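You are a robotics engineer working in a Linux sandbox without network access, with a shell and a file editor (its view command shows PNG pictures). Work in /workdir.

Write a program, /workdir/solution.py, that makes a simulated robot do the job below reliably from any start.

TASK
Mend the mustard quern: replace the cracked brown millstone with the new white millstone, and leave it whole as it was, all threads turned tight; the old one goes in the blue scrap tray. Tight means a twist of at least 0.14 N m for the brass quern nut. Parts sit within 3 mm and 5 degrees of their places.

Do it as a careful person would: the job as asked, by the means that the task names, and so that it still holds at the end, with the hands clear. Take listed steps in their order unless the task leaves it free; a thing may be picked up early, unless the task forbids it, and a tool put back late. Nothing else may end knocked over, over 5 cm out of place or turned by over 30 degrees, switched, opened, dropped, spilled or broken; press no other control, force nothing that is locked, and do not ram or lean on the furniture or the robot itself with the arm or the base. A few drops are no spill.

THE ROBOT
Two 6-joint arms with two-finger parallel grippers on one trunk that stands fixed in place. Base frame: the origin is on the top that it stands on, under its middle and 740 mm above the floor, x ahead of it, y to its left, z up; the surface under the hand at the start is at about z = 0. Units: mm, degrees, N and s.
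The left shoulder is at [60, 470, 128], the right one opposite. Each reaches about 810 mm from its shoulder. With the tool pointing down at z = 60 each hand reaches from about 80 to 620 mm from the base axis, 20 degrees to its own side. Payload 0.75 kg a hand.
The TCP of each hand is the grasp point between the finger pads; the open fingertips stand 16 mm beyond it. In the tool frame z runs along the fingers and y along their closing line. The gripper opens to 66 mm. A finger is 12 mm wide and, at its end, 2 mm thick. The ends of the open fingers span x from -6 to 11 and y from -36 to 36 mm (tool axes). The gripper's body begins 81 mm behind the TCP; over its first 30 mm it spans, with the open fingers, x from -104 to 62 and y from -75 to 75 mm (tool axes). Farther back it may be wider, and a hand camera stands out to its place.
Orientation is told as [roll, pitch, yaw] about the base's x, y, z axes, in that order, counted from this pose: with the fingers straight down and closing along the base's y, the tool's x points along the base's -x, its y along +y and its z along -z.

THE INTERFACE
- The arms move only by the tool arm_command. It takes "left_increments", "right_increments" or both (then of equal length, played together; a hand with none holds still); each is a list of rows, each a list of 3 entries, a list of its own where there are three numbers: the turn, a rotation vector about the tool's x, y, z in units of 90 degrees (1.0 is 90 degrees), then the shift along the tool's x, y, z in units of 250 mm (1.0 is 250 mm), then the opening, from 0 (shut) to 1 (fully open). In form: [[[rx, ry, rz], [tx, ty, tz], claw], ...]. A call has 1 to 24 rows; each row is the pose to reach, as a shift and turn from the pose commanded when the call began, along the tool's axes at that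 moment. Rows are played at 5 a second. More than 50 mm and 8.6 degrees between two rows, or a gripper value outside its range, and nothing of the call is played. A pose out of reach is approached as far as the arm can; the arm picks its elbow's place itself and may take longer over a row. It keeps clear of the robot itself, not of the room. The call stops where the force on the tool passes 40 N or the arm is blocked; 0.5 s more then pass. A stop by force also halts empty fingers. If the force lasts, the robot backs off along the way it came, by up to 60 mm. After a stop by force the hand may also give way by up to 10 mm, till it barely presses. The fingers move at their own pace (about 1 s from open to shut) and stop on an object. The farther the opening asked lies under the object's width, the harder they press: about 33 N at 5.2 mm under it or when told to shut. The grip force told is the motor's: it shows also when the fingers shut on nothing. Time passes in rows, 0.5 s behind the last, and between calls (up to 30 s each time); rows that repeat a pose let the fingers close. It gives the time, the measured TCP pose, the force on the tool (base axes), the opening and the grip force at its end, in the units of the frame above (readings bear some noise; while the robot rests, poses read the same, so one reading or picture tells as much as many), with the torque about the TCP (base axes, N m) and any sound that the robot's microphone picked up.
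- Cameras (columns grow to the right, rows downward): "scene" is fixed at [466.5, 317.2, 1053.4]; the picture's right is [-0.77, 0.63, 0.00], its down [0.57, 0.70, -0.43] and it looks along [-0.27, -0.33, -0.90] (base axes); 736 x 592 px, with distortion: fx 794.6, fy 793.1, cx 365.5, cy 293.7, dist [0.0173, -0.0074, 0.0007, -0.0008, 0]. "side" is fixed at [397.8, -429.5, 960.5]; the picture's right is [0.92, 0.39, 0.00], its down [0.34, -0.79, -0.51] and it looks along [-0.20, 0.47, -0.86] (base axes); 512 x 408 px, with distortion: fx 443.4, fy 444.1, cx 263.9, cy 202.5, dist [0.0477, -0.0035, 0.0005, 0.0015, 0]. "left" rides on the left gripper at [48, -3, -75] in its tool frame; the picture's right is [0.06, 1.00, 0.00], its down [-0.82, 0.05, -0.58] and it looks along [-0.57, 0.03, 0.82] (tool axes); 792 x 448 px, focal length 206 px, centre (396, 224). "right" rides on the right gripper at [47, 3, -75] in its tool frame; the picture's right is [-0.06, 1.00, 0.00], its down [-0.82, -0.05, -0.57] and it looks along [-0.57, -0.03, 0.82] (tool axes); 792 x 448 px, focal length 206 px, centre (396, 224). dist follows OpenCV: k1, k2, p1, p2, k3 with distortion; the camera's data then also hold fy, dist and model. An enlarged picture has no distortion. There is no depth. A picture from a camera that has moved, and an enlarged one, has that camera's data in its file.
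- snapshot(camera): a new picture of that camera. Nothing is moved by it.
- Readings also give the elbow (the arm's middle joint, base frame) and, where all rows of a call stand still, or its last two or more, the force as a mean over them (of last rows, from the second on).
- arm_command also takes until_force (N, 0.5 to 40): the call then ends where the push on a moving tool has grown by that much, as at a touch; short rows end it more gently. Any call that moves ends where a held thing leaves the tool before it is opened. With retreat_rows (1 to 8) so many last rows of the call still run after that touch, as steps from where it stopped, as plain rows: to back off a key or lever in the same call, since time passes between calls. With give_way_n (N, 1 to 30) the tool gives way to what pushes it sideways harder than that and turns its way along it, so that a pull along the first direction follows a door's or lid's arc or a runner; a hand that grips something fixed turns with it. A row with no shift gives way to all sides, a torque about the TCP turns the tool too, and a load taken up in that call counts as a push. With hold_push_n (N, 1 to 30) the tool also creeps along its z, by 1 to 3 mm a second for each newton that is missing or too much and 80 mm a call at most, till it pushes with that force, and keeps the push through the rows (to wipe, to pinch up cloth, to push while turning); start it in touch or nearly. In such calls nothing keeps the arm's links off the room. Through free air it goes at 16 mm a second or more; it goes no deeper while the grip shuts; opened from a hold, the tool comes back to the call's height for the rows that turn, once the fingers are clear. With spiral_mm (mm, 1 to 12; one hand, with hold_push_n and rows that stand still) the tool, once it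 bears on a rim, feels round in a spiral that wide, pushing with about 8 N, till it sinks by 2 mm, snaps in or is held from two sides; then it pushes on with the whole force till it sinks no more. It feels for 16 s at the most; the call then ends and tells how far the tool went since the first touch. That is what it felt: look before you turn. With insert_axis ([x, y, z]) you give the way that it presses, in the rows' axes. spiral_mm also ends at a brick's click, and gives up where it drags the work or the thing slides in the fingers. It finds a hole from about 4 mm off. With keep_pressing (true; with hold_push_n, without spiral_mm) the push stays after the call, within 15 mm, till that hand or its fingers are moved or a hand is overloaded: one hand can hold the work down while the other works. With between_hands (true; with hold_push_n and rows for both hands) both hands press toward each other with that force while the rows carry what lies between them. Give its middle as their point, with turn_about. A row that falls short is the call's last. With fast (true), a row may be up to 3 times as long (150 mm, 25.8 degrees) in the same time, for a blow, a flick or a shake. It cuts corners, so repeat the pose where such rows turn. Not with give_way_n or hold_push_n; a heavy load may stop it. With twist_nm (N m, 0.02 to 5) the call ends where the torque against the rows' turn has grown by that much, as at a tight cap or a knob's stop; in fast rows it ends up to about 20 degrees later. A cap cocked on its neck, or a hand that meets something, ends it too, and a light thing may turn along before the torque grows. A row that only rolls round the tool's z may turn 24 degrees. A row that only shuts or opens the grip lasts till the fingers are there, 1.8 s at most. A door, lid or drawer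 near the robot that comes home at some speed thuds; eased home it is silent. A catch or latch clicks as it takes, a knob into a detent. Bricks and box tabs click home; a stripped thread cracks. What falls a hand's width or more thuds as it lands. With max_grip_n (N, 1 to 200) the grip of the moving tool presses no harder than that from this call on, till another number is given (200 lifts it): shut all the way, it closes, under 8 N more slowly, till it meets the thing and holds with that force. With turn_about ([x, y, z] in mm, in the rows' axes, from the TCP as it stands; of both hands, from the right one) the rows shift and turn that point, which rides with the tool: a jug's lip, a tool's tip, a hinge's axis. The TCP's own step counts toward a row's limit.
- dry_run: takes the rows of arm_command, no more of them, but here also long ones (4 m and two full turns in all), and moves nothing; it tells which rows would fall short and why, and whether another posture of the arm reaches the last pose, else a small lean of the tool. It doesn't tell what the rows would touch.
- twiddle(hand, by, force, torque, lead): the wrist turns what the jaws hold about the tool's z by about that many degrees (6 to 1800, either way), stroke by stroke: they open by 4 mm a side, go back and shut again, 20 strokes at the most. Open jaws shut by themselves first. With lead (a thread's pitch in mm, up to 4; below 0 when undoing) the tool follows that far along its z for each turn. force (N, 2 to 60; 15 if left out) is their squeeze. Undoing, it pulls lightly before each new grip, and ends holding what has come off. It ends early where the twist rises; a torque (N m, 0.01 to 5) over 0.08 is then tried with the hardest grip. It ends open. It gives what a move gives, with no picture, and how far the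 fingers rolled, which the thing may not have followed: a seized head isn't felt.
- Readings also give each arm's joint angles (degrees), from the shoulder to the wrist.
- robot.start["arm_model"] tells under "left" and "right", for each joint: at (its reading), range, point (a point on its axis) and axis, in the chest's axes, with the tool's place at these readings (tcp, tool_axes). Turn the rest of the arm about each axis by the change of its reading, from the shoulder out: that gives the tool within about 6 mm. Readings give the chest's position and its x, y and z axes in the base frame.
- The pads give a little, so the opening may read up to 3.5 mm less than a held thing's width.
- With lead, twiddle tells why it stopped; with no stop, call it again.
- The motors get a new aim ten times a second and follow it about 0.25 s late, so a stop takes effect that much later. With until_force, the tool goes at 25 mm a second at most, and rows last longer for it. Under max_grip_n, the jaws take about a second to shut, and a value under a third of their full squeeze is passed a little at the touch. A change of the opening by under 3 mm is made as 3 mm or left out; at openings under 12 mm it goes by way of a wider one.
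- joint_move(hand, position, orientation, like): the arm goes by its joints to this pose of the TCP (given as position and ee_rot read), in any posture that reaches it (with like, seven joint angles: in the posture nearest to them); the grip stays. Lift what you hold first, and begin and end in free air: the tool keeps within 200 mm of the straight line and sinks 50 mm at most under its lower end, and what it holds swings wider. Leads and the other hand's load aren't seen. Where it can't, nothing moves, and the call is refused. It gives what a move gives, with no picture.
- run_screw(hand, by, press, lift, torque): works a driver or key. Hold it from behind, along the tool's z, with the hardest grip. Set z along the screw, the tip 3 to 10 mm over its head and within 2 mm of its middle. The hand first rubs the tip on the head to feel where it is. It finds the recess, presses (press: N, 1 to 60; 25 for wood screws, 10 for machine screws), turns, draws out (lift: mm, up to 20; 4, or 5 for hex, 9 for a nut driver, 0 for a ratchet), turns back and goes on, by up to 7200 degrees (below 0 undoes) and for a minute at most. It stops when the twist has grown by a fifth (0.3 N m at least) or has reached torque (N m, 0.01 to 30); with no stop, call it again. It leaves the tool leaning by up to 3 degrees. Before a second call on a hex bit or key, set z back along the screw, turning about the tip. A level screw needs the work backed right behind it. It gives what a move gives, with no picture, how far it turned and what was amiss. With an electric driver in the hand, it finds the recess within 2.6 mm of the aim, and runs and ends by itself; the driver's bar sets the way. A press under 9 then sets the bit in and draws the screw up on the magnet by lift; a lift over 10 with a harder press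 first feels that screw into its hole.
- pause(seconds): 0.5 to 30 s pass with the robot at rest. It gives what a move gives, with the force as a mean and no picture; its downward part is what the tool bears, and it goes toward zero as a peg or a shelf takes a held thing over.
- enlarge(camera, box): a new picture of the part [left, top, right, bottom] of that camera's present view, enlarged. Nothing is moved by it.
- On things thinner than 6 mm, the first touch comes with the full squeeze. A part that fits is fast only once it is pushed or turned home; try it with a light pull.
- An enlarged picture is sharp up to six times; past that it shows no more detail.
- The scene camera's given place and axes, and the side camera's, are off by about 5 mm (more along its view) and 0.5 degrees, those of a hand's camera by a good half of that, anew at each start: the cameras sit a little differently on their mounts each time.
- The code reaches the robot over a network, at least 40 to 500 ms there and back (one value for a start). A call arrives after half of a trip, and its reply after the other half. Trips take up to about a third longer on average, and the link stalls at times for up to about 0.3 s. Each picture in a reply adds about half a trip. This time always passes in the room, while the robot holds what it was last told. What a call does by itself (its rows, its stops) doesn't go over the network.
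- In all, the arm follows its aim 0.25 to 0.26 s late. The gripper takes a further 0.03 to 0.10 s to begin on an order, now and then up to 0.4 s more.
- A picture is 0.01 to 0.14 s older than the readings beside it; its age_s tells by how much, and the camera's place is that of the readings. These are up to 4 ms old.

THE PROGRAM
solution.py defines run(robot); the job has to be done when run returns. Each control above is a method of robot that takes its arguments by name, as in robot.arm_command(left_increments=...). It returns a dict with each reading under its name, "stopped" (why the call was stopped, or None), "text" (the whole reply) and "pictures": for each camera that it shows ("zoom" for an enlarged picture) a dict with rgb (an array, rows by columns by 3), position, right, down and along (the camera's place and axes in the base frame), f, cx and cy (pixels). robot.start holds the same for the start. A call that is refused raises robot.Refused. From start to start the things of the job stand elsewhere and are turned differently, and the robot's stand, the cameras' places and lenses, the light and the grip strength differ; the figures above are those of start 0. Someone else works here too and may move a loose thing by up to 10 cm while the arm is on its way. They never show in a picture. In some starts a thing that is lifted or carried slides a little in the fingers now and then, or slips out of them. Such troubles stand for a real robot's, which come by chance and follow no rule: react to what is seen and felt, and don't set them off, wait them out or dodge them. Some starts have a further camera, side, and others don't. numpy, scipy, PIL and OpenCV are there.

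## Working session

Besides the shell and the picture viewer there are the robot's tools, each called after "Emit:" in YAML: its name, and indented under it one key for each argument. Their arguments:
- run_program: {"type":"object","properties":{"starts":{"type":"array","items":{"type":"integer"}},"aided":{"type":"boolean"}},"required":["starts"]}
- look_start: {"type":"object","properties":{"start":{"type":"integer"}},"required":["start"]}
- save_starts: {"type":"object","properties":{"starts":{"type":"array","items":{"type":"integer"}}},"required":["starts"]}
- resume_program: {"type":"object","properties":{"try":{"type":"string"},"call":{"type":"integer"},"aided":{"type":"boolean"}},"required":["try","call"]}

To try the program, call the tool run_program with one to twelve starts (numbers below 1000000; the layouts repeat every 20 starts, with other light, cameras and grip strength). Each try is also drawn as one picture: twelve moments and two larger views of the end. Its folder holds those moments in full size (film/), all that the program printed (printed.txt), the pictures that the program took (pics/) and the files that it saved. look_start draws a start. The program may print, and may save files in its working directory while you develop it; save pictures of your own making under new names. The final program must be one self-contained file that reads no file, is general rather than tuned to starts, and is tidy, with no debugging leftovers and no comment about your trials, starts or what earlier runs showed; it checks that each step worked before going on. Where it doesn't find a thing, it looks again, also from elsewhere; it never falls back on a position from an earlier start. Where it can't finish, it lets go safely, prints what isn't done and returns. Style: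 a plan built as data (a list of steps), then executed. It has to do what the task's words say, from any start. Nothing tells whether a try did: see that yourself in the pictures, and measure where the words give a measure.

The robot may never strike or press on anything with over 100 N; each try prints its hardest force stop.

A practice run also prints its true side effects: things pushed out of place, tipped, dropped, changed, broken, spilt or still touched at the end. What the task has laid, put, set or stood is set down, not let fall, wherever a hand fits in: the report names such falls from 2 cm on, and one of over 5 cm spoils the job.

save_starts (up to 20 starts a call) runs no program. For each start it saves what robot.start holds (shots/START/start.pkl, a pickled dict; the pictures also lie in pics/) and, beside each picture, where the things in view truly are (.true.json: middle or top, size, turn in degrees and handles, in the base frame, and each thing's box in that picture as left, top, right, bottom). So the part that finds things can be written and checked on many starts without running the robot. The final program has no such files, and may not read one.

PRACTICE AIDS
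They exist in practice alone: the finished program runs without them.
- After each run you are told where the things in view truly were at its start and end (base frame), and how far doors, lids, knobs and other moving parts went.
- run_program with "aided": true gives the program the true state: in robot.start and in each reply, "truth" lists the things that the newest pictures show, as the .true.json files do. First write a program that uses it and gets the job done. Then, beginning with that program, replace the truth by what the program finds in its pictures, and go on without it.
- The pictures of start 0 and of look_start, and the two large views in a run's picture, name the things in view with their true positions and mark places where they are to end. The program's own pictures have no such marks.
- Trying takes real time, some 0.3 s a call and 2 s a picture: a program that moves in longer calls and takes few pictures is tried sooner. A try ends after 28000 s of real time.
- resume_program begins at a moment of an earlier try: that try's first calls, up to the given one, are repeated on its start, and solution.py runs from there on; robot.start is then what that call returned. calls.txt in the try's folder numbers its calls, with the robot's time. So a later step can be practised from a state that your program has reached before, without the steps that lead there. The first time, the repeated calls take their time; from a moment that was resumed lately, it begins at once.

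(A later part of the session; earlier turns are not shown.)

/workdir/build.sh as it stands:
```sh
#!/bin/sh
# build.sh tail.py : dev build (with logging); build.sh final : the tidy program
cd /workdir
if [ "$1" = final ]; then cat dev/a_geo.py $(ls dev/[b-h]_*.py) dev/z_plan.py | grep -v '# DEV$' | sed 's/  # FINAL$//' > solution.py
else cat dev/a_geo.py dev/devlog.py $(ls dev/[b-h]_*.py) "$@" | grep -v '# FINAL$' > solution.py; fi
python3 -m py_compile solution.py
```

```bash
cd /workdir; cat dev/e_arm.py; cat dev/x11.py dev/devlog.py dev/viz.py dev/env.py; cat dev/gremlin.txt dev/resume.txt
```

```text
# ---------------------------------------------------------------- one arm

class Trouble(Exception):
    """A step did not work out; it may be tried again."""


class Arm:
    """One arm, commanded in true poses on the table map.

    Its joints are soft. BAND is the lead that each needs to overcome its friction, SAG the lead that holds it up:
    a constant, a part that grows with the lever, and a part that grows with lever and load (all in degrees).
    """

    OPENING = 66.0
    BAND = np.array([0.16, 0.65, 0.37, 0.12, 0.24, 0.14])
    SAG = np.array([[0, 0.35, 0.12, 0, -0.24, 0], [0, -0.67, -0.53, 0, 0, 0], [0, -0.35, -0.3, 0, 0, 0]])

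    def __init__(self, robot, side, table):
        self.robot, self.side, self.table = robot, side, table
        self.sign = 1 if side == "left" else -1
        self.home = pointing_down([330, self.sign * 440, 320])
        self.chain = Chain(robot.start, side)
        self.take(robot.start)
        self.sent = pose(self.read_pose[:3, 3] + 3 * Z, turn(Z * round(robot.start[f"{side}_ee_rot"][2])) @ DOWN)
        self.claw, self.part, self.in_hand, self.seated = 1.0, None, None, 0.7
        self.bias, self.band, self.adrift = np.zeros(6), self.BAND.copy(), False
        self.nominal_mount = inverse(self.read_pose) @ View(robot.start["pictures"][side]).frame
        self.calibration = Calibration(self.chain, self.nominal_mount)
        self.seat_camera(View(robot.start["pictures"][side]))

    # ---- readings

    def take(self, reply):
        self.reply = reply
        axes = Rotation.from_euler("xyz", reply[f"{self.side}_ee_rot"], degrees=True).as_matrix() @ DOWN
        self.read_pose = pose(reply[f"{self.side}_position"], axes)
        angles = np.array(reply[f"{self.side}_joint angles"], float)[JOINTS] * self.chain.sense
        exact = self.chain.invert(self.read_pose, angles)
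        self.angles = angles if exact is None else exact
        self.width = float(reply[f"{self.side}_gripper_width"])
        self.force = np.array(reply[f"{self.side}_contact_force"], float)
        self.torque = np.array(reply[f"{self.side}_ft_torque"], float)
        return reply

    @property
    def tool(self):
        return self.calibration.tool(self.angles, self.load)

    @property
    def held(self):
        return self.tool @ self.in_hand

    @property
    def load(self):
        return self.part.load if self.part else 0.0

    # ---- pictures

    def seat_camera(self, view):
        """Find the hand camera's true seat from the outline of the wide open fingers."""
        view.frame, frame = self.nominal_mount, pose()
        for reach in (7, 3):
            frame, share = fit_outline(Fingers(self.width), frame, [view], [4, 4, 5, 0, 0, 0], reach=reach)
        if share > self.seated:
            self.calibration.mount, self.seated = inverse(frame) @ self.nominal_mount, share
        log('seat', self.side, frame[:3, 3], turn_of(frame), share)  # DEV

    def placed(self, picture):
        view = View(picture)
        angles = self.chain.invert(view.frame @ inverse(self.nominal_mount), self.angles)
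        if angles is not None:
            self.angles, self.read_pose = angles, self.chain.solve(angles)[0]
        view.frame = self.calibration.camera(self.angles, self.load)
        view.clear = Fingers(self.width).free_sight(view, self.tool)
        return view

    def look(self, locate=True):
        """A hand camera picture with its true pose; locating it also improves the calibration."""
        picture = self.robot.snapshot(camera=self.side)["pictures"][self.side]
        if self.seated < 0.95 and self.width > self.OPENING - 1:
            self.seat_camera(View(picture))
        view = self.placed(picture)
        if locate:
            information = self.table.locate(view, 15 if self.calibration.sightings > 1 else 70)
            if information is not None:
                self.calibration.learn(self.angles, self.load, view.frame, information)
                log('  look', self.side, 'news', *self.calibration.news, np.array(self.table.last), 'rest', *self.calibration.rest)  # DEV
            else: log('  look FAILED')  # DEV
            view = self.placed(picture)
        keep_view(view)  # DEV
        return view

    def close_up(self, view, points):
        """An enlarged picture of some points that lie in a view taken from where the hand is."""
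        pixels = view.project(points)
        box = np.clip([pixels.min(0) - 12, pixels.max(0) + 12], 0, view.size).astype(int).ravel().tolist()
        view = self.placed(self.robot.enlarge(camera=self.side, box=box)["pictures"]["zoom"])
        keep_view(view)  # DEV
        return view

    # ---- motion

    def posture(self, goal):
        """The joint readings at which the hand is truly at the goal; None if it is out of reach."""
        wrist = goal[:3, 3] - self.chain.hand * goal[:3, 2] - self.chain.shoulder
        if not 150 < norm(wrist) < self.chain.reach + 25:
            return None
        guess = np.array([bearing(wrist), 15.0, 90.0, 0.0, 80.0, 0.0])
        guess[5] = wrap(guess[0] - bearing(-goal[:3, 0]))
        angles = self.calibration.angles_for(goal, guess, self.load)
        if angles is not None:
            angles[5] = wrap(angles[5])
        return angles if self.chain.allows(angles) else None

    def straight(self, start, goal, angles):
        """Joint readings along a straight line between true poses, as far as the arm gets."""
        shift, vector = gap(start, goal)
        count = int(np.ceil(max(1, norm(shift) / 15, norm(vector) / 10) - 1e-6))
        line = [angles]
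        for share in np.arange(1, count + 1) / count:
            angles = self.calibration.angles_for(between(start, goal, share), angles, self.load)
            if not self.chain.allows(angles):
                return line, False
            line.append(angles)
        return line, True

    def paced(self, line, step):
        """The rows along a line of joint readings, easing in and out."""
        tools = [self.chain.solve(angles)[0] for angles in line]
        gaps = np.array([[norm(part) for part in gap(a, b)] for a, b in zip(tools, tools[1:])])
        way = np.cumsum([0, *np.max(gaps / [step, 7.0] + 1e-6, axis=1)])
        count = int(np.ceil(max(1, 1.5 * way[-1], np.sqrt(gaps[:, 0].sum()) / 1.5)))
        shares = np.arange(1, count + 1) / count
        return [np.array([np.interp(way[-1] * share ** 2 * (3 - 2 * share), way, joint) for joint in np.transpose(line)])
                for share in shares]

    def play(self, poses, claws=None, **options):
        """Send commanded poses as rows. Returns False where the arm stopped or fell short."""
        targets, last = [], self.sent
        for frame, claw in zip(poses, claws or [self.claw] * len(poses)):
            shift, vector = gap(last, frame)
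            rolls = norm(shift) + norm(np.cross(vector, frame[:3, 2])) < 1e-4
            count = int(max(norm(shift) / 48, norm(vector) / (23.5 if rolls else 8.4))) + 1
            targets += [(between(last, frame, (i + 1) / count), claw) for i in range(count)]
            last = frame
        for first in range(0, len(targets), 24):
            batch = targets[first:first + 24]
            steps = [(inverse(self.sent) @ frame, claw) for frame, claw in batch]
            rows = [[(turn_of(step) / 90).tolist(), (step[:3, 3] / 250).tolist(), float(claw)] for step, claw in steps]
            reply = self.take(self.robot.arm_command(**{f"{self.side}_increments": rows}, **options))
            self.sent, self.claw = batch[-1]
            held_truth(self)  # DEV
            if reply["stopped"] or any("out of reach" in key for key in reply):
                tell(self, '  STOP')  # DEV
                self.sent, self.adrift = self.command_for(self.angles), True
                return False
        return True

    def command_for(self, angles, push=0.0):
        """The pose to command so that the joints reach these angles, pushing through their friction."""
        sag = self.SAG[0] + self.chain.levers(angles) * (self.SAG[1] + self.load * self.SAG[2])
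        return self.chain.solve(angles + sag + self.bias + self.band * push)[0]

    def follow(self, legs, step=32.0, learn=True, **options):
        """Run along lines of joint readings. Returns False where the arm was stopped on the way."""
        return self.track([angles for line in legs if len(line) > 1 for angles in self.paced(line, step)], learn, **options)

    def track(self, rows, learn, **options):
        """Run through rows of joint readings.

        Where the hand ends in free air, learn how far the joints fall short or, after a stop, what is commanded.
        """
        furthest, push, poses = self.angles, np.zeros(6), []
        for angles in rows:
            going = np.abs(angles - furthest) > 0.07
            push, furthest = np.where(going, np.sign(angles - furthest), push), np.where(going, angles, furthest)
            poses.append(self.command_for(angles, push))
        if not self.play(poses + [poses[-1]] * 2 + [self.command_for(rows[-1])], **options):
            return False
        keep_joints(self, rows, push, learn)  # DEV
        if learn and self.adrift:
            log('  resync', *gap(self.sent, self.command_for(self.angles)))  # DEV
            self.sent, self.adrift = self.command_for(self.angles), False
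        elif learn:
            short = np.clip(rows[-1] - self.angles, -1.5, 1.5)
            self.bias += 0.5 * short
            self.band = np.clip(self.band + 0.15 * short * push, 0.6 * self.BAND, 3 * self.BAND)
        return True

    def move(self, goal, **options):
        """Move straight to a true pose. Returns False where the arm was stopped on the way."""
        line, reached = self.straight(self.tool, goal, self.angles)
        if not reached:
            raise Trouble(f"the {self.side} arm cannot reach {np.round(goal[:3, 3])}")
        return self.follow([line], **options)

    def settle(self, goal, tolerance=0.9, tries=4, **options):
        """Move to a true pose and correct till the hand is within the tolerance of it."""
        for _ in range(tries):
            if not self.move(goal, **options):
                return False
            shift, vector = gap(goal, self.tool)
            log('    settle', self.reply['time_s'], shift, vector, 'F', self.force, 'b', self.bias)  # DEV
            if norm(shift * [1, 1, 0.6]) < tolerance and norm(vector) < max(0.6, tolerance):
                break
        return True

    def spiral(self, goal, radius):
        """Rub round a true pose in a widening spiral, and come back to it."""
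        shifts = [size * heading(55 * i) for i, size in enumerate([*np.linspace(0.5, radius, 20), 0])]
        rows = [self.calibration.angles_for(moved(goal, shift), self.angles, self.load) for shift in shifts]
        self.track([angles for angles in rows if angles is not None] or [self.angles], False)

    def roll(self, degrees, opening, pace=22.0, **options):
        """Set the fingers, then roll the hand about its own axis: anticlockwise from above for positive degrees."""
        angles = np.linspace(0, degrees, int(abs(degrees) / pace) + 2)
        return self.play([self.sent @ pose(axes=turn(-Z * angle)) for angle in angles],
                         [opening / self.OPENING] * len(angles), **options)

    def grip(self, opening, **options):
        """Open or shut the fingers where the hand is."""
        self.play([self.sent] * 2, [opening / self.OPENING] * 2, **options)
import json
G = json.load(open('/workdir/dev/gremlin.txt'))
_play, _carry_out = Arm.play, carry_out
def play(self, poses, claws=None, **options):
    if G.get('shop') and self.part and self.part.name == G['now'] and claws is None and G['step'] in G['title']:
        shop = G['shop']; offset = self.tool[:3, 3] - self.sent[:3, 3]
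        for i, frame in enumerate(poses):
            place = carry(frame, self.in_hand[:3, 3]) + offset - shop.quern[:3, 3]
            r = norm(place[:2])
            if place[2] > G['z'] and (r <= G['r'] if G.get('back') else r >= G['r']):
                poses = (poses + [poses[-1]] * 3)[:i + 3]; claw = self.claw
                _play(self, poses, [claw] * i + [(self.width + 10) / 66] * 3, **options)
                self.grip(0); G['now'] = None; G['done'] = True
                log('!!! GREMLIN', place); truth(self.robot, True)
                return False
    return _play(self, poses, claws, **options)
Arm.play = play
def carry_out(shop, title, action, name):
    if 'shop' not in G:
        rng = np.random.default_rng(int(abs(sum(shop.robot.start['left_contact_force']) * 1e3 + shop.robot.start['pictures']['left']['rgb'].sum())))
        G['now'], G['step'], radii, zs = G['cases'][rng.integers(len(G['cases']))]
        G['r'], G['z'] = max(0, rng.uniform(*radii)), rng.uniform(*zs); G['shop'] = shop
    G['title'] = title
    if not G['stop']:
        return _carry_out(shop, title, action, name)
    log('#####', title)
    try:
        action(shop, *([shop.parts[name]] if name else []))
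        return True
    except Trouble as trouble:
        log('!!! TROUBLE', trouble); save_state((shop, shop.number), shop.robot, f'c{shop.robot.n}')
        if not G.get('done'):
            return carry_out(shop, title, action, name)
    shop.withdraw(); v = shop.picture(); zoom_at(shop.robot, v, shop.quern[:3, 3] + 70 * Z, 130)
    arm, first, last = shop.turner(); arm.claw = 1.0
    for yaw in (first, (first + last) / 2, last):
        shop.go(arm, pointing_down(shop.quern[:3, 3] + 215 * Z, yaw)); arm.look()
    truth(shop.robot, True); save_state((shop, shop.number), shop.robot, 'seen')
    shop.give_up = lambda: None
    globals()['print'] = lambda *a, file=None, **k: file and __import__('builtins').print(*a, file=file, **k)
    return False
import pickle, time
np.set_printoptions(precision=2,suppress=True,linewidth=220)
_LOG=open('log.txt','a'); _VIEWS=[]
def log(*a):
    print(*[round(x,2) if isinstance(x,float) else x for x in a],file=_LOG,flush=True)
def keep_view(v):
    _VIEWS.append(1)
    pickle.dump(dict(png=cv2.imencode('.png',v.rgb.astype(np.uint8))[1],frame=v.frame,focal=v.focal,centre=v.centre,dist=v.dist,clear=cv2.imencode('.png',v.clear.astype(np.uint8))[1]),open('view%03d.pkl'%len(_VIEWS),'wb'))
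    log('  view',len(_VIEWS))
import os, io
class Counted:
    def __init__(s,robot,n=0): s.__dict__.update(_r=robot,n=n,start=robot.start,Refused=robot.Refused,last=None)
    def __getattr__(s,name):
        f=getattr(s._r,name)
        def g(**k):
            s.n+=1; s.last=f(**k); return s.last
        return g
def _named():
    return {k:v for k,v in globals().items() if (isinstance(v,type) and v.__module__==__name__) or (k.isupper() and type(v).__module__==__name__) or (callable(v) and getattr(v,'__module__',0)==__name__)}
def save_state(obj,robot,tag):
    ids={id(v):k for k,v in _named().items()}; ids[id(robot)]='@robot'
    class P(pickle.Pickler):
        def persistent_id(s,o):
            if isinstance(o,np.ndarray) and o.shape==(920,1240,3): return '@points'
            if isinstance(o,np.ndarray) and o.shape==(920,1240):
                import hashlib; h='map_'+hashlib.md5(o.tobytes()).hexdigest()[:8]+'.npy'
                if not os.path.exists(h): np.save(h,o.astype(np.float16))
                return '@'+h
            return ids.get(id(o))
        def reducer_override(s,o):
            if isinstance(o,View):
                d={k:v for k,v in o.__dict__.items() if k!='maps'}; d['rgb']=o.rgb.astype(np.uint8); d['clear']=o.clear.astype(np.uint8)
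                return _unview,(d,)
            return NotImplemented
    P(open(f'state_{tag}.pkl','wb')).dump((robot.n,len(_VIEWS),obj)); log('== STATE',tag,'call',robot.n)
def _unview(d):
    v=View.__new__(View); v.__dict__.update(d); v.rgb=v.rgb.astype(np.float32); v.clear=v.clear.astype(np.float32); return v
def load_state(path,robot):
    class U(pickle.Unpickler):
        def persistent_load(s,k):
            if k=='@robot': return robot
            if k=='@points': return TableMap().points
            if k.startswith('@map'): return np.load(os.path.join(os.path.dirname(path),k[1:])).astype(np.float32)
            return globals()[k]
    n,v,obj=U(open(path,'rb')).load()
    if robot is not None: robot.n=n
    return obj
def resumed(robot):
    if robot.start.get('time_s',1)>0:
        st=load_state(open('/workdir/dev/resume.txt').read().strip(),robot)
        for k,p in make_parts().items():
            o=st[0].parts[k];o.__dict__={**o.__dict__,**{a:b for a,b in p.__dict__.items() if a not in ('frame','dropped','mounted','has_fallen','inverted') or a not in o.__dict__}}
        st[0].__dict__.setdefault('cameras',['scene'])
        return st
def truth(robot,fresh=False,only=''):
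    r=robot.snapshot(camera='scene') if fresh or 'truth' not in (robot.last or {}) else robot.last
    log('  TRUTH',*['%s %d,%d,%d y%d t%d |'%({'new':'NEW','yel':'COV','red':'WHL','bra':'NUT','cra':'OLD'}.get(t['name'][:3],t['name']),*t['centre'],t['yaw'],t['tilt']) for t in r.get('truth',[]) if 'centre' in t and 'leaf' not in t['name'] and 'tray' not in t['name'] and (not only or any(o in t['name'] for o in only.split()))])
def tell(a,t):
    r=a.reply;s=a.side;log(t,r['time_s'],'tool',a.tool[:3,3],'w',a.width,r[s+'_gripper_force'],'F',a.force,r[s+'_ft_torque'],r['stopped'] or '',*[l for l in r['text'].split('\n') if not l.startswith(('left_','right_','chest','time')) and 'joints allow' not in l])
def zoom_at(robot,sc,p,half=75):
    c=sc.project(p);h=half*sc.scale_at(p)
    v=View(robot.enlarge(camera='scene',box=[max(0,int(c[0]-h*1.24)),max(0,int(c[1]-h)),min(736,int(c[0]+h*1.24)),min(592,int(c[1]+h))])['pictures']['zoom']);keep_view(v);return v
def held_truth(a):
    if not a.part: return
    key={'brass nut':'bra','hand wheel':'red','cover':'yel','cracked millstone':'cra','white millstone':'new'}[a.part.name]
    for t in a.reply.get('truth',[]):
        if t['name'].startswith(key):
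            f=a.tool@a.in_hand; c=carry(f,Z*a.part.shape.height/2)
            log('    held',a.reply['time_s'],'z %.0f'%f[2,3],'true-est',(np.array(t['centre'])-c).round(0),'tilt',t['tilt'],'%.0f'%tilt_of(f),'w',a.width)
def keep_joints(a,rows,push,learn):
    import json
    tool,pts,axes=a.chain.solve(a.angles);lev=tool[:3,3]-pts
    json.dump(dict(side=a.side,t=a.reply['time_s'],goal=list(rows[-1]),first=list(rows[0]),got=list(a.angles),bias=list(a.bias),band=list(a.band),push=list(push),learn=bool(learn),adrift=a.adrift,part=a.part.name if a.part else '',m=list((lev[:,0]*axes[:,1]-lev[:,1]*axes[:,0])/300),F=list(a.force),z=tool[2,3]),f:=open('joints.txt','a'));f.write('\n');f.close()
def draw(view,things,mag=1,crop=None):
    im=np.ascontiguousarray((255*(np.clip(view.rgb,0,255)/255)**.8).astype(np.uint8)[...,::-1])
    im=cv2.resize(im,None,fx=mag,fy=mag,interpolation=cv2.INTER_CUBIC);allp=[]
    for i,(sh,fr) in enumerate(things):
        p=EdgeProbe(view,sh,fr,[t for j,t in enumerate(things) if j!=i],2)
        if p.count:
            allp.append(p.pixels)
            for x in p.pixels: cv2.circle(im,tuple(((x+.5)*mag*16-8).astype(int)),16,[(255,255,0),(255,0,255),(0,255,0),(0,0,255)][i%4],-1,cv2.LINE_AA,4)
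    if crop and allp:
        a=np.vstack(allp);c=((a.min(0)+a.max(0))/2*mag).astype(int)
        im=np.pad(im,((crop,crop),(crop,crop),(0,0)))[c[1]+crop//2:c[1]+crop//2+crop,c[0]+crop//2:c[0]+crop//2+crop]
    return im
def grid(ims,cols):
    ims=list(ims)
    h=max(i.shape[0] for i in ims);w=max(i.shape[1] for i in ims)
    ims=[np.pad(i,((0,h-i.shape[0]),(0,w-i.shape[1]),(0,0))) for i in ims]
    while len(ims)%cols: ims.append(ims[0]*0)
    return np.vstack([np.hstack(ims[i:i+cols]) for i in range(0,len(ims),cols)])
def refine_dims(shape,data):
    """data: list of (view,frame,others): per outline group solve radial and axial change"""
    G={}
    for v,fr,oth in data:
        p=EdgeProbe(v,shape,fr,oth,3)
        if not p.count: continue
        off,w,near=p.pulls(np.zeros(6),1.2)
        rad=unit((p.points-fr[:3,3])-np.outer((p.points-fr[:3,3])@fr[:3,2],fr[:3,2]))
        J=np.c_[(p.jacobian[:,:3]*rad).sum(1),p.jacobian[:,:3]@fr[:3,2]]
        for g in set(p.group): k=p.group==g;G.setdefault(g,[]).append(np.c_[J[k],off[k],w[k],near[k]])
    for g in sorted(G):
        A=np.vstack(G[g]);w=np.sqrt(A[:,3]);x=np.linalg.solve((A[:,:2]*w[:,None]).T@(A[:,:2]*w[:,None])+np.eye(2)*.3,(A[:,:2]*w[:,None]).T@(A[:,2]*w))
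        print('   ',g,len(A),'dr,dz',x.round(1),'near %.2f w %.2f'%(A[:,4].mean(),A[:,3].mean()))
np.set_printoptions(precision=2,suppress=True,linewidth=200)
def load_view(d,i):
    import pickle
    p=pickle.load(open(f'{d}/view{i:03d}.pkl','rb'));f=p['frame']
    v=View(dict(rgb=cv2.imdecode(p['png'],1),position=f[:3,3],right=f[:3,0],down=f[:3,1],along=f[:3,2],f=p['focal'][0],fy=p['focal'][1],cx=p['centre'][0]+.5,cy=p['centre'][1]+.5,dist=p['dist']))
    v.clear=cv2.imdecode(p['clear'],0).astype(np.float32);return v
import os,sys,glob
os.chdir('/tmp')
for f in ['a_geo','devlog']+[os.path.basename(p)[:-3] for p in sorted(glob.glob('/workdir/dev/[b-h]_*.py'))]+['viz']: exec(compile(open(f'/workdir/dev/{f}.py').read(),f,'exec'))
def log(*a): print(*[round(x,2) if isinstance(x,float) else x for x in a])
R='/workdir/runs/'
{"stop":true,"cases":[["hand wheel","wheel off",[2,70],[140,141]],["cracked millstone","cracked",[2,110],[140,141]]]}
/workdir/runs/026_start8/state_9.pkl
```

```bash
cd /workdir; ./build.sh final; python3 -c "import ast;ast.parse(open('solution.py').read())"; grep -c DEV solution.py; wc -l solution.py; cp solution.py dev/fallback_v2.py.txt
```

```text
0
1964 solution.py
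```

Emit:
run_program:
  starts: [200,201,202,203,204,205,206,207,208,209,210,211]

```text
start 200: the program ran to its end; ended at 660 s after 312 calls; force stops 0; side effects: none; picture: runs/039_start200/film.png
truly, at the start (base frame, mm): new white millstone middle [147.0, -279.0, 21.0], turned 156.0 degrees; yellow stone cover middle [182.0, -70.0, 73.0], turned 90.0 degrees; red hand wheel middle [182.0, -69.0, 122.0], turned 90.0 degrees; brass quern nut middle [182.0, -70.0, 133.0], turned 90.0 degrees; cracked brown millstone middle [182.0, -70.0, 69.0], turned 90.0 degrees; quern scrap top [233.0, 105.0, 4.0], turned 60.0 degrees
truly, at the end (base frame, mm): new white millstone middle [182.0, -69.0, 69.0], turned 150.0 degrees; yellow stone cover middle [183.0, -69.0, 73.0], turned 89.0 degrees; red hand wheel middle [182.0, -69.0, 122.0], turned 90.0 degrees; brass quern nut middle [182.0, -70.0, 133.0], turned -154.0 degrees; cracked brown millstone middle [234.0, 106.0, 25.0], turned 120.0 degrees; quern scrap top [233.0, 105.0, 4.0], turned 60.0 degrees
start the nut on its thread: the brass nut slipped out of the fingers
The quern is mended.

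start 201: the program ran to its end; ended at 648 s after 299 calls; force stops 0; side effects: none; picture: runs/039_start201/film.png
truly, at the start (base frame, mm): new white millstone middle [349.0, 152.0, 21.0], turned -33.0 degrees; yellow stone cover middle [268.0, -80.0, 73.0], turned -90.0 degrees; red hand wheel middle [268.0, -81.0, 122.0], turned -90.0 degrees; brass quern nut middle [268.0, -80.0, 133.0], turned -90.0 degrees; cracked brown millstone middle [268.0, -80.0, 69.0], turned -90.0 degrees; quern scrap top [312.0, -268.0, 4.0], turned -67.0 degrees; blue scrap tray middle [312.0, -268.0, 15.0], turned -67.0 degrees; quern leaflet middle [579.0, -53.0, 133.0], turned -99.0 degrees
truly, at the end (base frame, mm): new white millstone middle [268.0, -80.0, 69.0], turned -30.0 degrees; yellow stone cover middle [269.0, -80.0, 73.0], turned -90.0 degrees; red hand wheel middle [268.0, -81.0, 122.0], turned -90.0 degrees; brass quern nut middle [268.0, -80.0, 133.0], turned -117.0 degrees; cracked brown millstone middle [312.0, -268.0, 25.0], turned -121.0 degrees; quern scrap top [312.0, -268.0, 4.0], turned -67.0 degrees; blue scrap tray middle [312.0, -268.0, 15.0], turned -67.0 degrees
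The quern is mended.

start 202: the program ran to its end; ended at 254 s after 129 calls; force stops 0; side effects: none; picture: runs/039_start202/film.png
truly, at the start (base frame, mm): new white millstone middle [290.0, 202.0, 21.0], turned -172.0 degrees; yellow stone cover middle [218.0, 70.0, 73.0], turned -90.0 degrees; red hand wheel middle [218.0, 69.0, 122.0], turned -90.0 degrees; brass quern nut middle [218.0, 70.0, 133.0], turned -90.0 degrees; cracked brown millstone middle [218.0, 70.0, 69.0], turned -90.0 degrees; quern scrap top [185.0, -180.0, 4.0], turned -110.0 degrees; quern leaflet middle [483.0, 86.0, 133.0], turned -88.0 degrees; blue scrap tray middle [185.0, -180.0, 15.0], turned -110.0 degrees
truly, at the end (base frame, mm): new white millstone middle [290.0, 202.0, 21.0], turned -172.0 degrees; yellow stone cover middle [219.0, 70.0, 73.0], turned -90.0 degrees; red hand wheel middle [4.0, 250.0, 32.0], turned 180.0 degrees; brass quern nut middle [144.0, 248.0, 7.0], turned -89.0 degrees; cracked brown millstone middle [218.0, 70.0, 69.0], turned -90.0 degrees; quern scrap top [185.0, -180.0, 4.0], turned -110.0 degrees; blue scrap tray middle [185.0, -180.0, 15.0], turned -110.0 degrees
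take the cover off: there is no free spot for the cover
take the cover off: there is no free spot for the cover
take the cover off: there is no free spot for the cover
take the cover off: there is no free spot for the cover
take the cover off: there is no free spot for the cover
take the cover off: there is no free spot for the cover
take the cover off: there is no free spot for the cover
take the cover off: there is no free spot for the cover
Not done: take the cover off; put the cracked millstone in the scrap tray; put the white millstone on; put the cover back; put the hand wheel back; start the nut on its thread; turn the nut tight; take the hands away

start 203: the program ran to its end; ended at 628 s after 290 calls; force stops 0; side effects: none; picture: runs/039_start203/film.png
truly, at the start (base frame, mm): new white millstone middle [218.0, 174.0, 21.0], turned 178.0 degrees; yellow stone cover middle [168.0, 20.0, 73.0], turned -90.0 degrees; red hand wheel middle [168.0, 19.0, 122.0], turned -90.0 degrees; brass quern nut middle [168.0, 20.0, 133.0], turned -90.0 degrees; cracked brown millstone middle [168.0, 20.0, 69.0], turned -90.0 degrees; quern scrap top [197.0, -165.0, 4.0], turned -77.0 degrees; quern leaflet middle [444.0, -103.0, 133.0], turned -88.0 degrees; blue scrap tray middle [197.0, -165.0, 15.0], turned -77.0 degrees
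truly, at the end (base frame, mm): new white millstone middle [168.0, 19.0, 69.0], turned 150.0 degrees; yellow stone cover middle [168.0, 20.0, 73.0], turned -90.0 degrees; red hand wheel middle [168.0, 19.0, 122.0], turned -90.0 degrees; brass quern nut middle [168.0, 20.0, 133.0], turned 97.0 degrees; cracked brown millstone middle [197.0, -165.0, 25.0], turned -119.0 degrees; quern scrap top [197.0, -164.0, 4.0], turned -77.0 degrees; quern leaflet middle [444.0, -103.0, 133.0], turned -88.0 degrees; blue scrap tray middle [197.0, -164.0, 15.0], turned -77.0 degrees
The quern is mended.

start 204: the program ran to its end; ended at 639 s after 309 calls; force stops 0; side effects: none; picture: runs/039_start204/film.png
truly, at the start (base frame, mm): new white millstone middle [35.0, -167.0, 21.0], turned 101.0 degrees; yellow stone cover middle [182.0, -70.0, 73.0], turned 90.0 degrees; red hand wheel middle [182.0, -69.0, 122.0], turned 90.0 degrees; brass quern nut middle [182.0, -70.0, 133.0], turned 90.0 degrees; cracked brown millstone middle [182.0, -70.0, 69.0], turned 90.0 degrees; quern scrap top [248.0, 138.0, 4.0], turned 91.0 degrees; blue scrap tray middle [248.0, 138.0, 15.0], turned 91.0 degrees
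truly, at the end (base frame, mm): new white millstone middle [182.0, -69.0, 69.0], turned -150.0 degrees; yellow stone cover middle [183.0, -68.0, 73.0], turned 90.0 degrees; red hand wheel middle [182.0, -69.0, 122.0], turned 90.0 degrees; brass quern nut middle [182.0, -70.0, 133.0], turned 127.0 degrees; cracked brown millstone middle [248.0, 136.0, 25.0], turned 119.0 degrees; quern scrap top [248.0, 137.0, 4.0], turned 92.0 degrees; blue scrap tray middle [248.0, 137.0, 15.0], turned 92.0 degrees
put the hand wheel back: the hand wheel slipped out of the fingers
The quern is mended.

start 205: the program ran to its end; ended at 763 s after 390 calls; force stops 0; side effects: none; picture: runs/039_start205/film.png
truly, at the start (base frame, mm): new white millstone middle [7.0, -184.0, 21.0], turned 152.0 degrees; yellow stone cover middle [132.0, -20.0, 73.0], turned 90.0 degrees; red hand wheel middle [132.0, -19.0, 122.0], turned 90.0 degrees; brass quern nut middle [132.0, -20.0, 133.0], turned 90.0 degrees; cracked brown millstone middle [132.0, -20.0, 69.0], turned 90.0 degrees; quern scrap top [246.0, 202.0, 4.0], turned 95.0 degrees; blue scrap tray middle [246.0, 202.0, 15.0], turned 95.0 degrees
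truly, at the end (base frame, mm): new white millstone middle [132.0, -20.0, 69.0], turned 95.0 degrees; yellow stone cover middle [132.0, -20.0, 73.0], turned 90.0 degrees; red hand wheel middle [132.0, -19.0, 122.0], turned 91.0 degrees; brass quern nut middle [132.0, -20.0, 133.0], turned -74.0 degrees; cracked brown millstone middle [246.0, 199.0, 25.0], turned 59.0 degrees; quern scrap top [246.0, 202.0, 4.0], turned 95.0 degrees; blue scrap tray middle [246.0, 202.0, 15.0], turned 95.0 degrees
The quern is mended.

start 206: the program ran to its end; ended at 715 s after 330 calls; force stops 0; side effects: none; picture: runs/039_start206/film.png
truly, at the start (base frame, mm): new white millstone middle [126.0, -197.0, 21.0], turned 79.0 degrees; yellow stone cover middle [132.0, 30.0, 73.0], turned 90.0 degrees; red hand wheel middle [132.0, 31.0, 122.0], turned 90.0 degrees; brass quern nut middle [132.0, 30.0, 133.0], turned 90.0 degrees; cracked brown millstone middle [132.0, 30.0, 69.0], turned 90.0 degrees; quern scrap top [83.0, 235.0, 4.0], turned 87.0 degrees; blue scrap tray middle [83.0, 235.0, 15.0], turned 87.0 degrees
truly, at the end (base frame, mm): new white millstone middle [132.0, 30.0, 69.0], turned 29.0 degrees; yellow stone cover middle [131.0, 30.0, 73.0], turned 90.0 degrees; red hand wheel middle [132.0, 31.0, 122.0], turned 92.0 degrees; brass quern nut middle [132.0, 30.0, 133.0], turned 49.0 degrees; cracked brown millstone middle [81.0, 234.0, 25.0], turned 30.0 degrees; quern scrap top [83.0, 235.0, 4.0], turned 87.0 degrees
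put the white millstone on: the white millstone did not go down to its seat
The quern is mended.

start 207: the program ran to its end; ended at 712 s after 299 calls; force stops 0; side effects: none; picture: runs/039_start207/film.png
truly, at the start (base frame, mm): new white millstone middle [167.0, -207.0, 21.0], turned -41.0 degrees; yellow stone cover middle [132.0, 30.0, 73.0], turned 90.0 degrees; red hand wheel middle [132.0, 31.0, 122.0], turned 90.0 degrees; brass quern nut middle [132.0, 30.0, 133.0], turned 90.0 degrees; cracked brown millstone middle [132.0, 30.0, 69.0], turned 90.0 degrees; quern scrap top [72.0, 237.0, 4.0], turned 101.0 degrees; blue scrap tray middle [72.0, 237.0, 15.0], turned 101.0 degrees
truly, at the end (base frame, mm): new white millstone middle [132.0, 30.0, 69.0], turned -86.0 degrees; yellow stone cover middle [133.0, 30.0, 73.0], turned 90.0 degrees; red hand wheel middle [131.0, 31.0, 122.0], turned 88.0 degrees; brass quern nut middle [132.0, 30.0, 133.0], turned 138.0 degrees; cracked brown millstone middle [76.0, 237.0, 25.0], turned 29.0 degrees; quern scrap top [72.0, 237.0, 4.0], turned 101.0 degrees
The quern is mended.

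start 208: the program ran to its end; ended at 638 s after 292 calls; force stops 0; side effects: none; picture: runs/039_start208/film.png
truly, at the start (base frame, mm): new white millstone middle [308.0, 224.0, 21.0], turned -36.0 degrees; yellow stone cover middle [168.0, 20.0, 73.0], turned -90.0 degrees; red hand wheel middle [168.0, 19.0, 122.0], turned -90.0 degrees; brass quern nut middle [168.0, 20.0, 133.0], turned -90.0 degrees; cracked brown millstone middle [168.0, 20.0, 69.0], turned -90.0 degrees; quern scrap top [293.0, -185.0, 4.0], turned -76.0 degrees; blue scrap tray middle [293.0, -185.0, 15.0], turned -76.0 degrees; quern leaflet middle [536.0, -33.0, 133.0], turned -100.0 degrees
truly, at the end (base frame, mm): new white millstone middle [168.0, 20.0, 69.0], turned -32.0 degrees; yellow stone cover middle [167.0, 21.0, 73.0], turned -90.0 degrees; red hand wheel middle [167.0, 19.0, 122.0], turned -90.0 degrees; brass quern nut middle [168.0, 20.0, 133.0], turned -102.0 degrees; cracked brown millstone middle [293.0, -185.0, 25.0], turned -120.0 degrees; quern scrap top [293.0, -184.0, 4.0], turned -76.0 degrees; blue scrap tray middle [293.0, -184.0, 15.0], turned -76.0 degrees
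The quern is mended.

start 209: the program ran to its end; ended at 640 s after 300 calls; force stops 0; side effects: none; picture: runs/039_start209/film.png
truly, at the start (base frame, mm): new white millstone middle [255.0, 183.0, 21.0], turned -106.0 degrees; yellow stone cover middle [218.0, -30.0, 73.0], turned -90.0 degrees; red hand wheel middle [218.0, -31.0, 122.0], turned -90.0 degrees; brass quern nut middle [218.0, -30.0, 133.0], turned -90.0 degrees; cracked brown millstone middle [218.0, -30.0, 69.0], turned -90.0 degrees; quern scrap top [243.0, -224.0, 4.0], turned -109.0 degrees; blue scrap tray middle [243.0, -224.0, 15.0], turned -109.0 degrees; quern leaflet middle [529.0, -40.0, 133.0], turned -70.0 degrees
truly, at the end (base frame, mm): new white millstone middle [218.0, -29.0, 69.0], turned -89.0 degrees; yellow stone cover middle [217.0, -28.0, 73.0], turned -90.0 degrees; red hand wheel middle [218.0, -31.0, 122.0], turned -89.0 degrees; brass quern nut middle [218.0, -30.0, 133.0], turned -23.0 degrees; cracked brown millstone middle [244.0, -225.0, 25.0], turned -90.0 degrees; quern scrap top [243.0, -224.0, 4.0], turned -109.0 degrees; blue scrap tray middle [243.0, -224.0, 15.0], turned -109.0 degrees
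The quern is mended.

start 210: the program ran to its end; ended at 612 s after 291 calls; force stops 0; side effects: none; picture: runs/039_start210/film.png
truly, at the start (base frame, mm): new white millstone middle [164.0, 179.0, 21.0], turned 97.0 degrees; yellow stone cover middle [268.0, 20.0, 73.0], turned -90.0 degrees; red hand wheel middle [268.0, 19.0, 122.0], turned -90.0 degrees; brass quern nut middle [268.0, 20.0, 133.0], turned -90.0 degrees; cracked brown millstone middle [268.0, 20.0, 69.0], turned -90.0 degrees; quern scrap top [278.0, -178.0, 4.0], turned -91.0 degrees; blue scrap tray middle [278.0, -178.0, 15.0], turned -91.0 degrees; quern leaflet middle [526.0, 138.0, 133.0], turned -102.0 degrees
truly, at the end (base frame, mm): new white millstone middle [268.0, 20.0, 69.0], turned 149.0 degrees; yellow stone cover middle [267.0, 20.0, 73.0], turned -90.0 degrees; red hand wheel middle [268.0, 19.0, 122.0], turned -91.0 degrees; brass quern nut middle [268.0, 20.0, 133.0], turned 76.0 degrees; cracked brown millstone middle [279.0, -178.0, 25.0], turned -89.0 degrees; quern scrap top [278.0, -178.0, 4.0], turned -91.0 degrees; blue scrap tray middle [278.0, -178.0, 15.0], turned -91.0 degrees; quern leaflet middle [526.0, 138.0, 133.0], turned -102.0 degrees
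The quern is mended.

start 211: the program ran to its end; ended at 621 s after 300 calls; force stops 0; side effects: none; picture: runs/039_start211/film.png
truly, at the start (base frame, mm): new white millstone middle [212.0, 221.0, 21.0], turned -50.0 degrees; yellow stone cover middle [268.0, -80.0, 73.0], turned -90.0 degrees; red hand wheel middle [268.0, -81.0, 122.0], turned -90.0 degrees; brass quern nut middle [268.0, -80.0, 133.0], turned -90.0 degrees; cracked brown millstone middle [268.0, -80.0, 69.0], turned -90.0 degrees; quern scrap top [230.0, -239.0, 4.0], turned -95.0 degrees; blue scrap tray middle [230.0, -239.0, 15.0], turned -95.0 degrees; quern leaflet middle [565.0, -31.0, 133.0], turned -76.0 degrees
truly, at the end (base frame, mm): new white millstone middle [268.0, -80.0, 69.0], turned -91.0 degrees; yellow stone cover middle [268.0, -80.0, 73.0], turned -90.0 degrees; red hand wheel middle [268.0, -81.0, 122.0], turned -90.0 degrees; brass quern nut middle [268.0, -80.0, 133.0], turned -27.0 degrees; cracked brown millstone middle [230.0, -239.0, 25.0], turned -120.0 degrees; quern scrap top [230.0, -239.0, 4.0], turned -95.0 degrees; blue scrap tray middle [230.0, -239.0, 15.0], turned -95.0 degrees
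The quern is mended.
```

View /workdir/runs/039_start202/film.png

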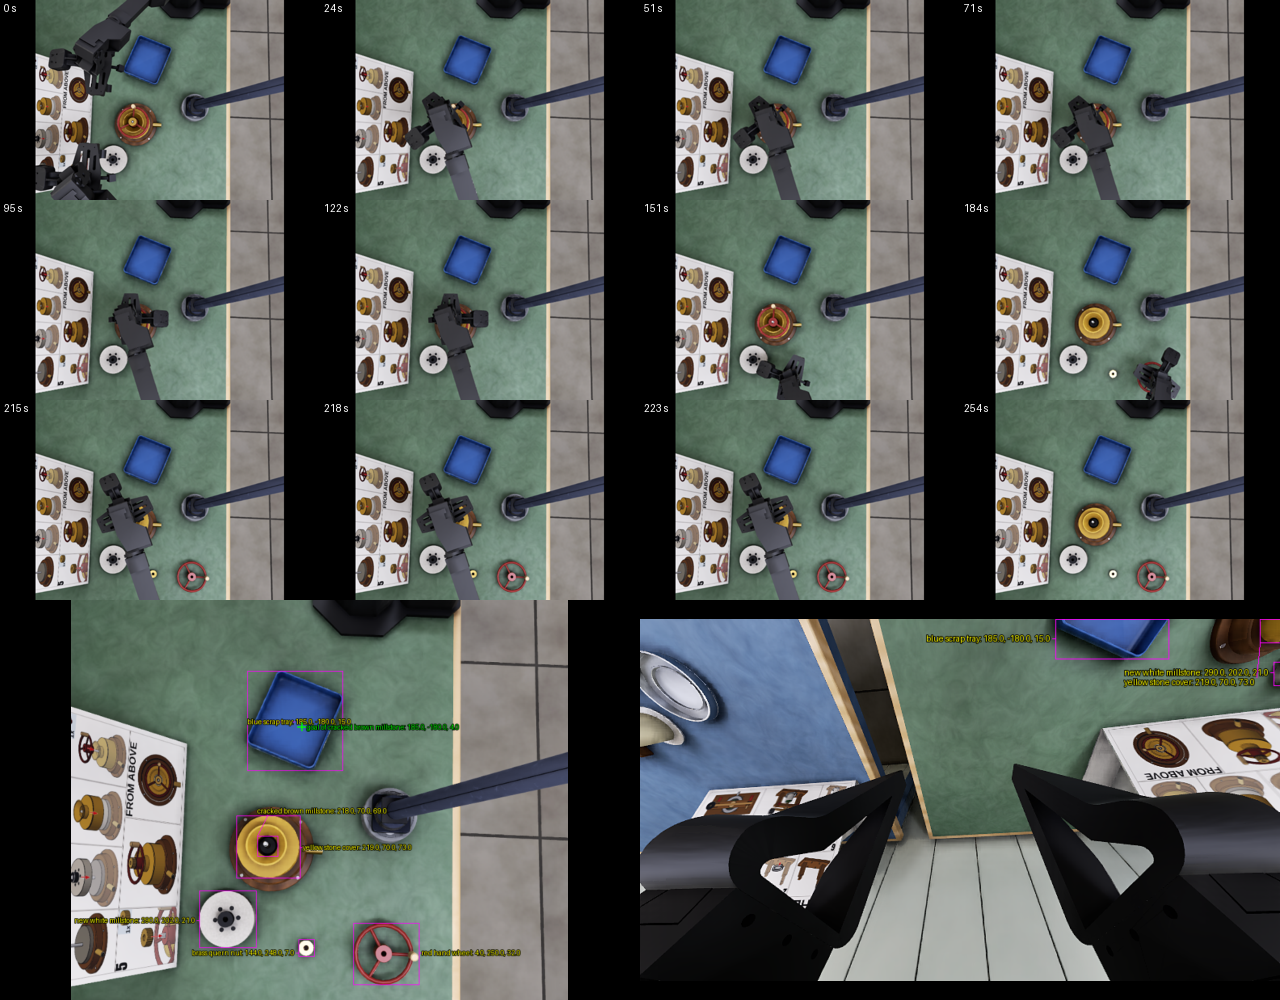

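```bash
cd /workdir; ./build.sh dev/z_plan.py; cat build.sh; cat lg.sh; du -sh runs
```

```text
#!/bin/sh
# build.sh tail.py : dev build (with logging); build.sh final : the tidy program
cd /workdir
if [ "$1" = final ]; then cat dev/a_geo.py $(ls dev/[b-h]_*.py) dev/z_plan.py | grep -v '# DEV$' | sed 's/  # FINAL$//' > solution.py
else cat dev/a_geo.py dev/devlog.py $(ls dev/[b-h]_*.py) "$@" | grep -v '# FINAL$' > solution.py; fi
python3 -m py_compile solution.py
#!/bin/sh
# lg.sh run [from-pattern] : compact log
sed -n "/${2:-.}/,\$p" runs/$1/log.txt | grep -Ev "${3:-settle|look (left|right) news|  view|TRUTH|route}" | sed 's/  */ /g' | cut -c1-${W:-190}
4.2G	runs
```

Emit:
run_program:
  starts: [202]

```text
start 202: the program ran to its end; ended at 259 s after 159 calls; force stops 0; side effects: none; picture: runs/040_start202/film.png
truly, at the start (base frame, mm): new white millstone middle [290.0, 202.0, 21.0], turned -172.0 degrees; yellow stone cover middle [218.0, 70.0, 73.0], turned -90.0 degrees; red hand wheel middle [218.0, 69.0, 122.0], turned -90.0 degrees; brass quern nut middle [218.0, 70.0, 133.0], turned -90.0 degrees; cracked brown millstone middle [218.0, 70.0, 69.0], turned -90.0 degrees; quern scrap top [185.0, -180.0, 4.0], turned -110.0 degrees; quern leaflet middle [483.0, 86.0, 133.0], turned -88.0 degrees; blue scrap tray middle [185.0, -180.0, 15.0], turned -110.0 degrees
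truly, at the end (base frame, mm): new white millstone middle [290.0, 202.0, 21.0], turned -172.0 degrees; yellow stone cover middle [219.0, 71.0, 73.0], turned -90.0 degrees; red hand wheel middle [4.0, 250.0, 32.0], turned 180.0 degrees; brass quern nut middle [145.0, 248.0, 7.0], turned -89.0 degrees; cracked brown millstone middle [218.0, 70.0, 69.0], turned -90.0 degrees; quern scrap top [185.0, -180.0, 4.0], turned -110.0 degrees; blue scrap tray middle [185.0, -180.0, 15.0], turned -110.0 degrees
take the cover off: there is no free spot for the cover
take the cover off: there is no free spot for the cover
take the cover off: there is no free spot for the cover
take the cover off: there is no free spot for the cover
take the cover off: there is no free spot for the cover
take the cover off: there is no free spot for the cover
take the cover off: there is no free spot for the cover
take the cover off: there is no free spot for the cover
Not done: take the cover off; put the cracked millstone in the scrap tray; put the white millstone on; put the cover back; put the hand wheel back; start the nut on its thread; turn the nut tight; take the hands away
```

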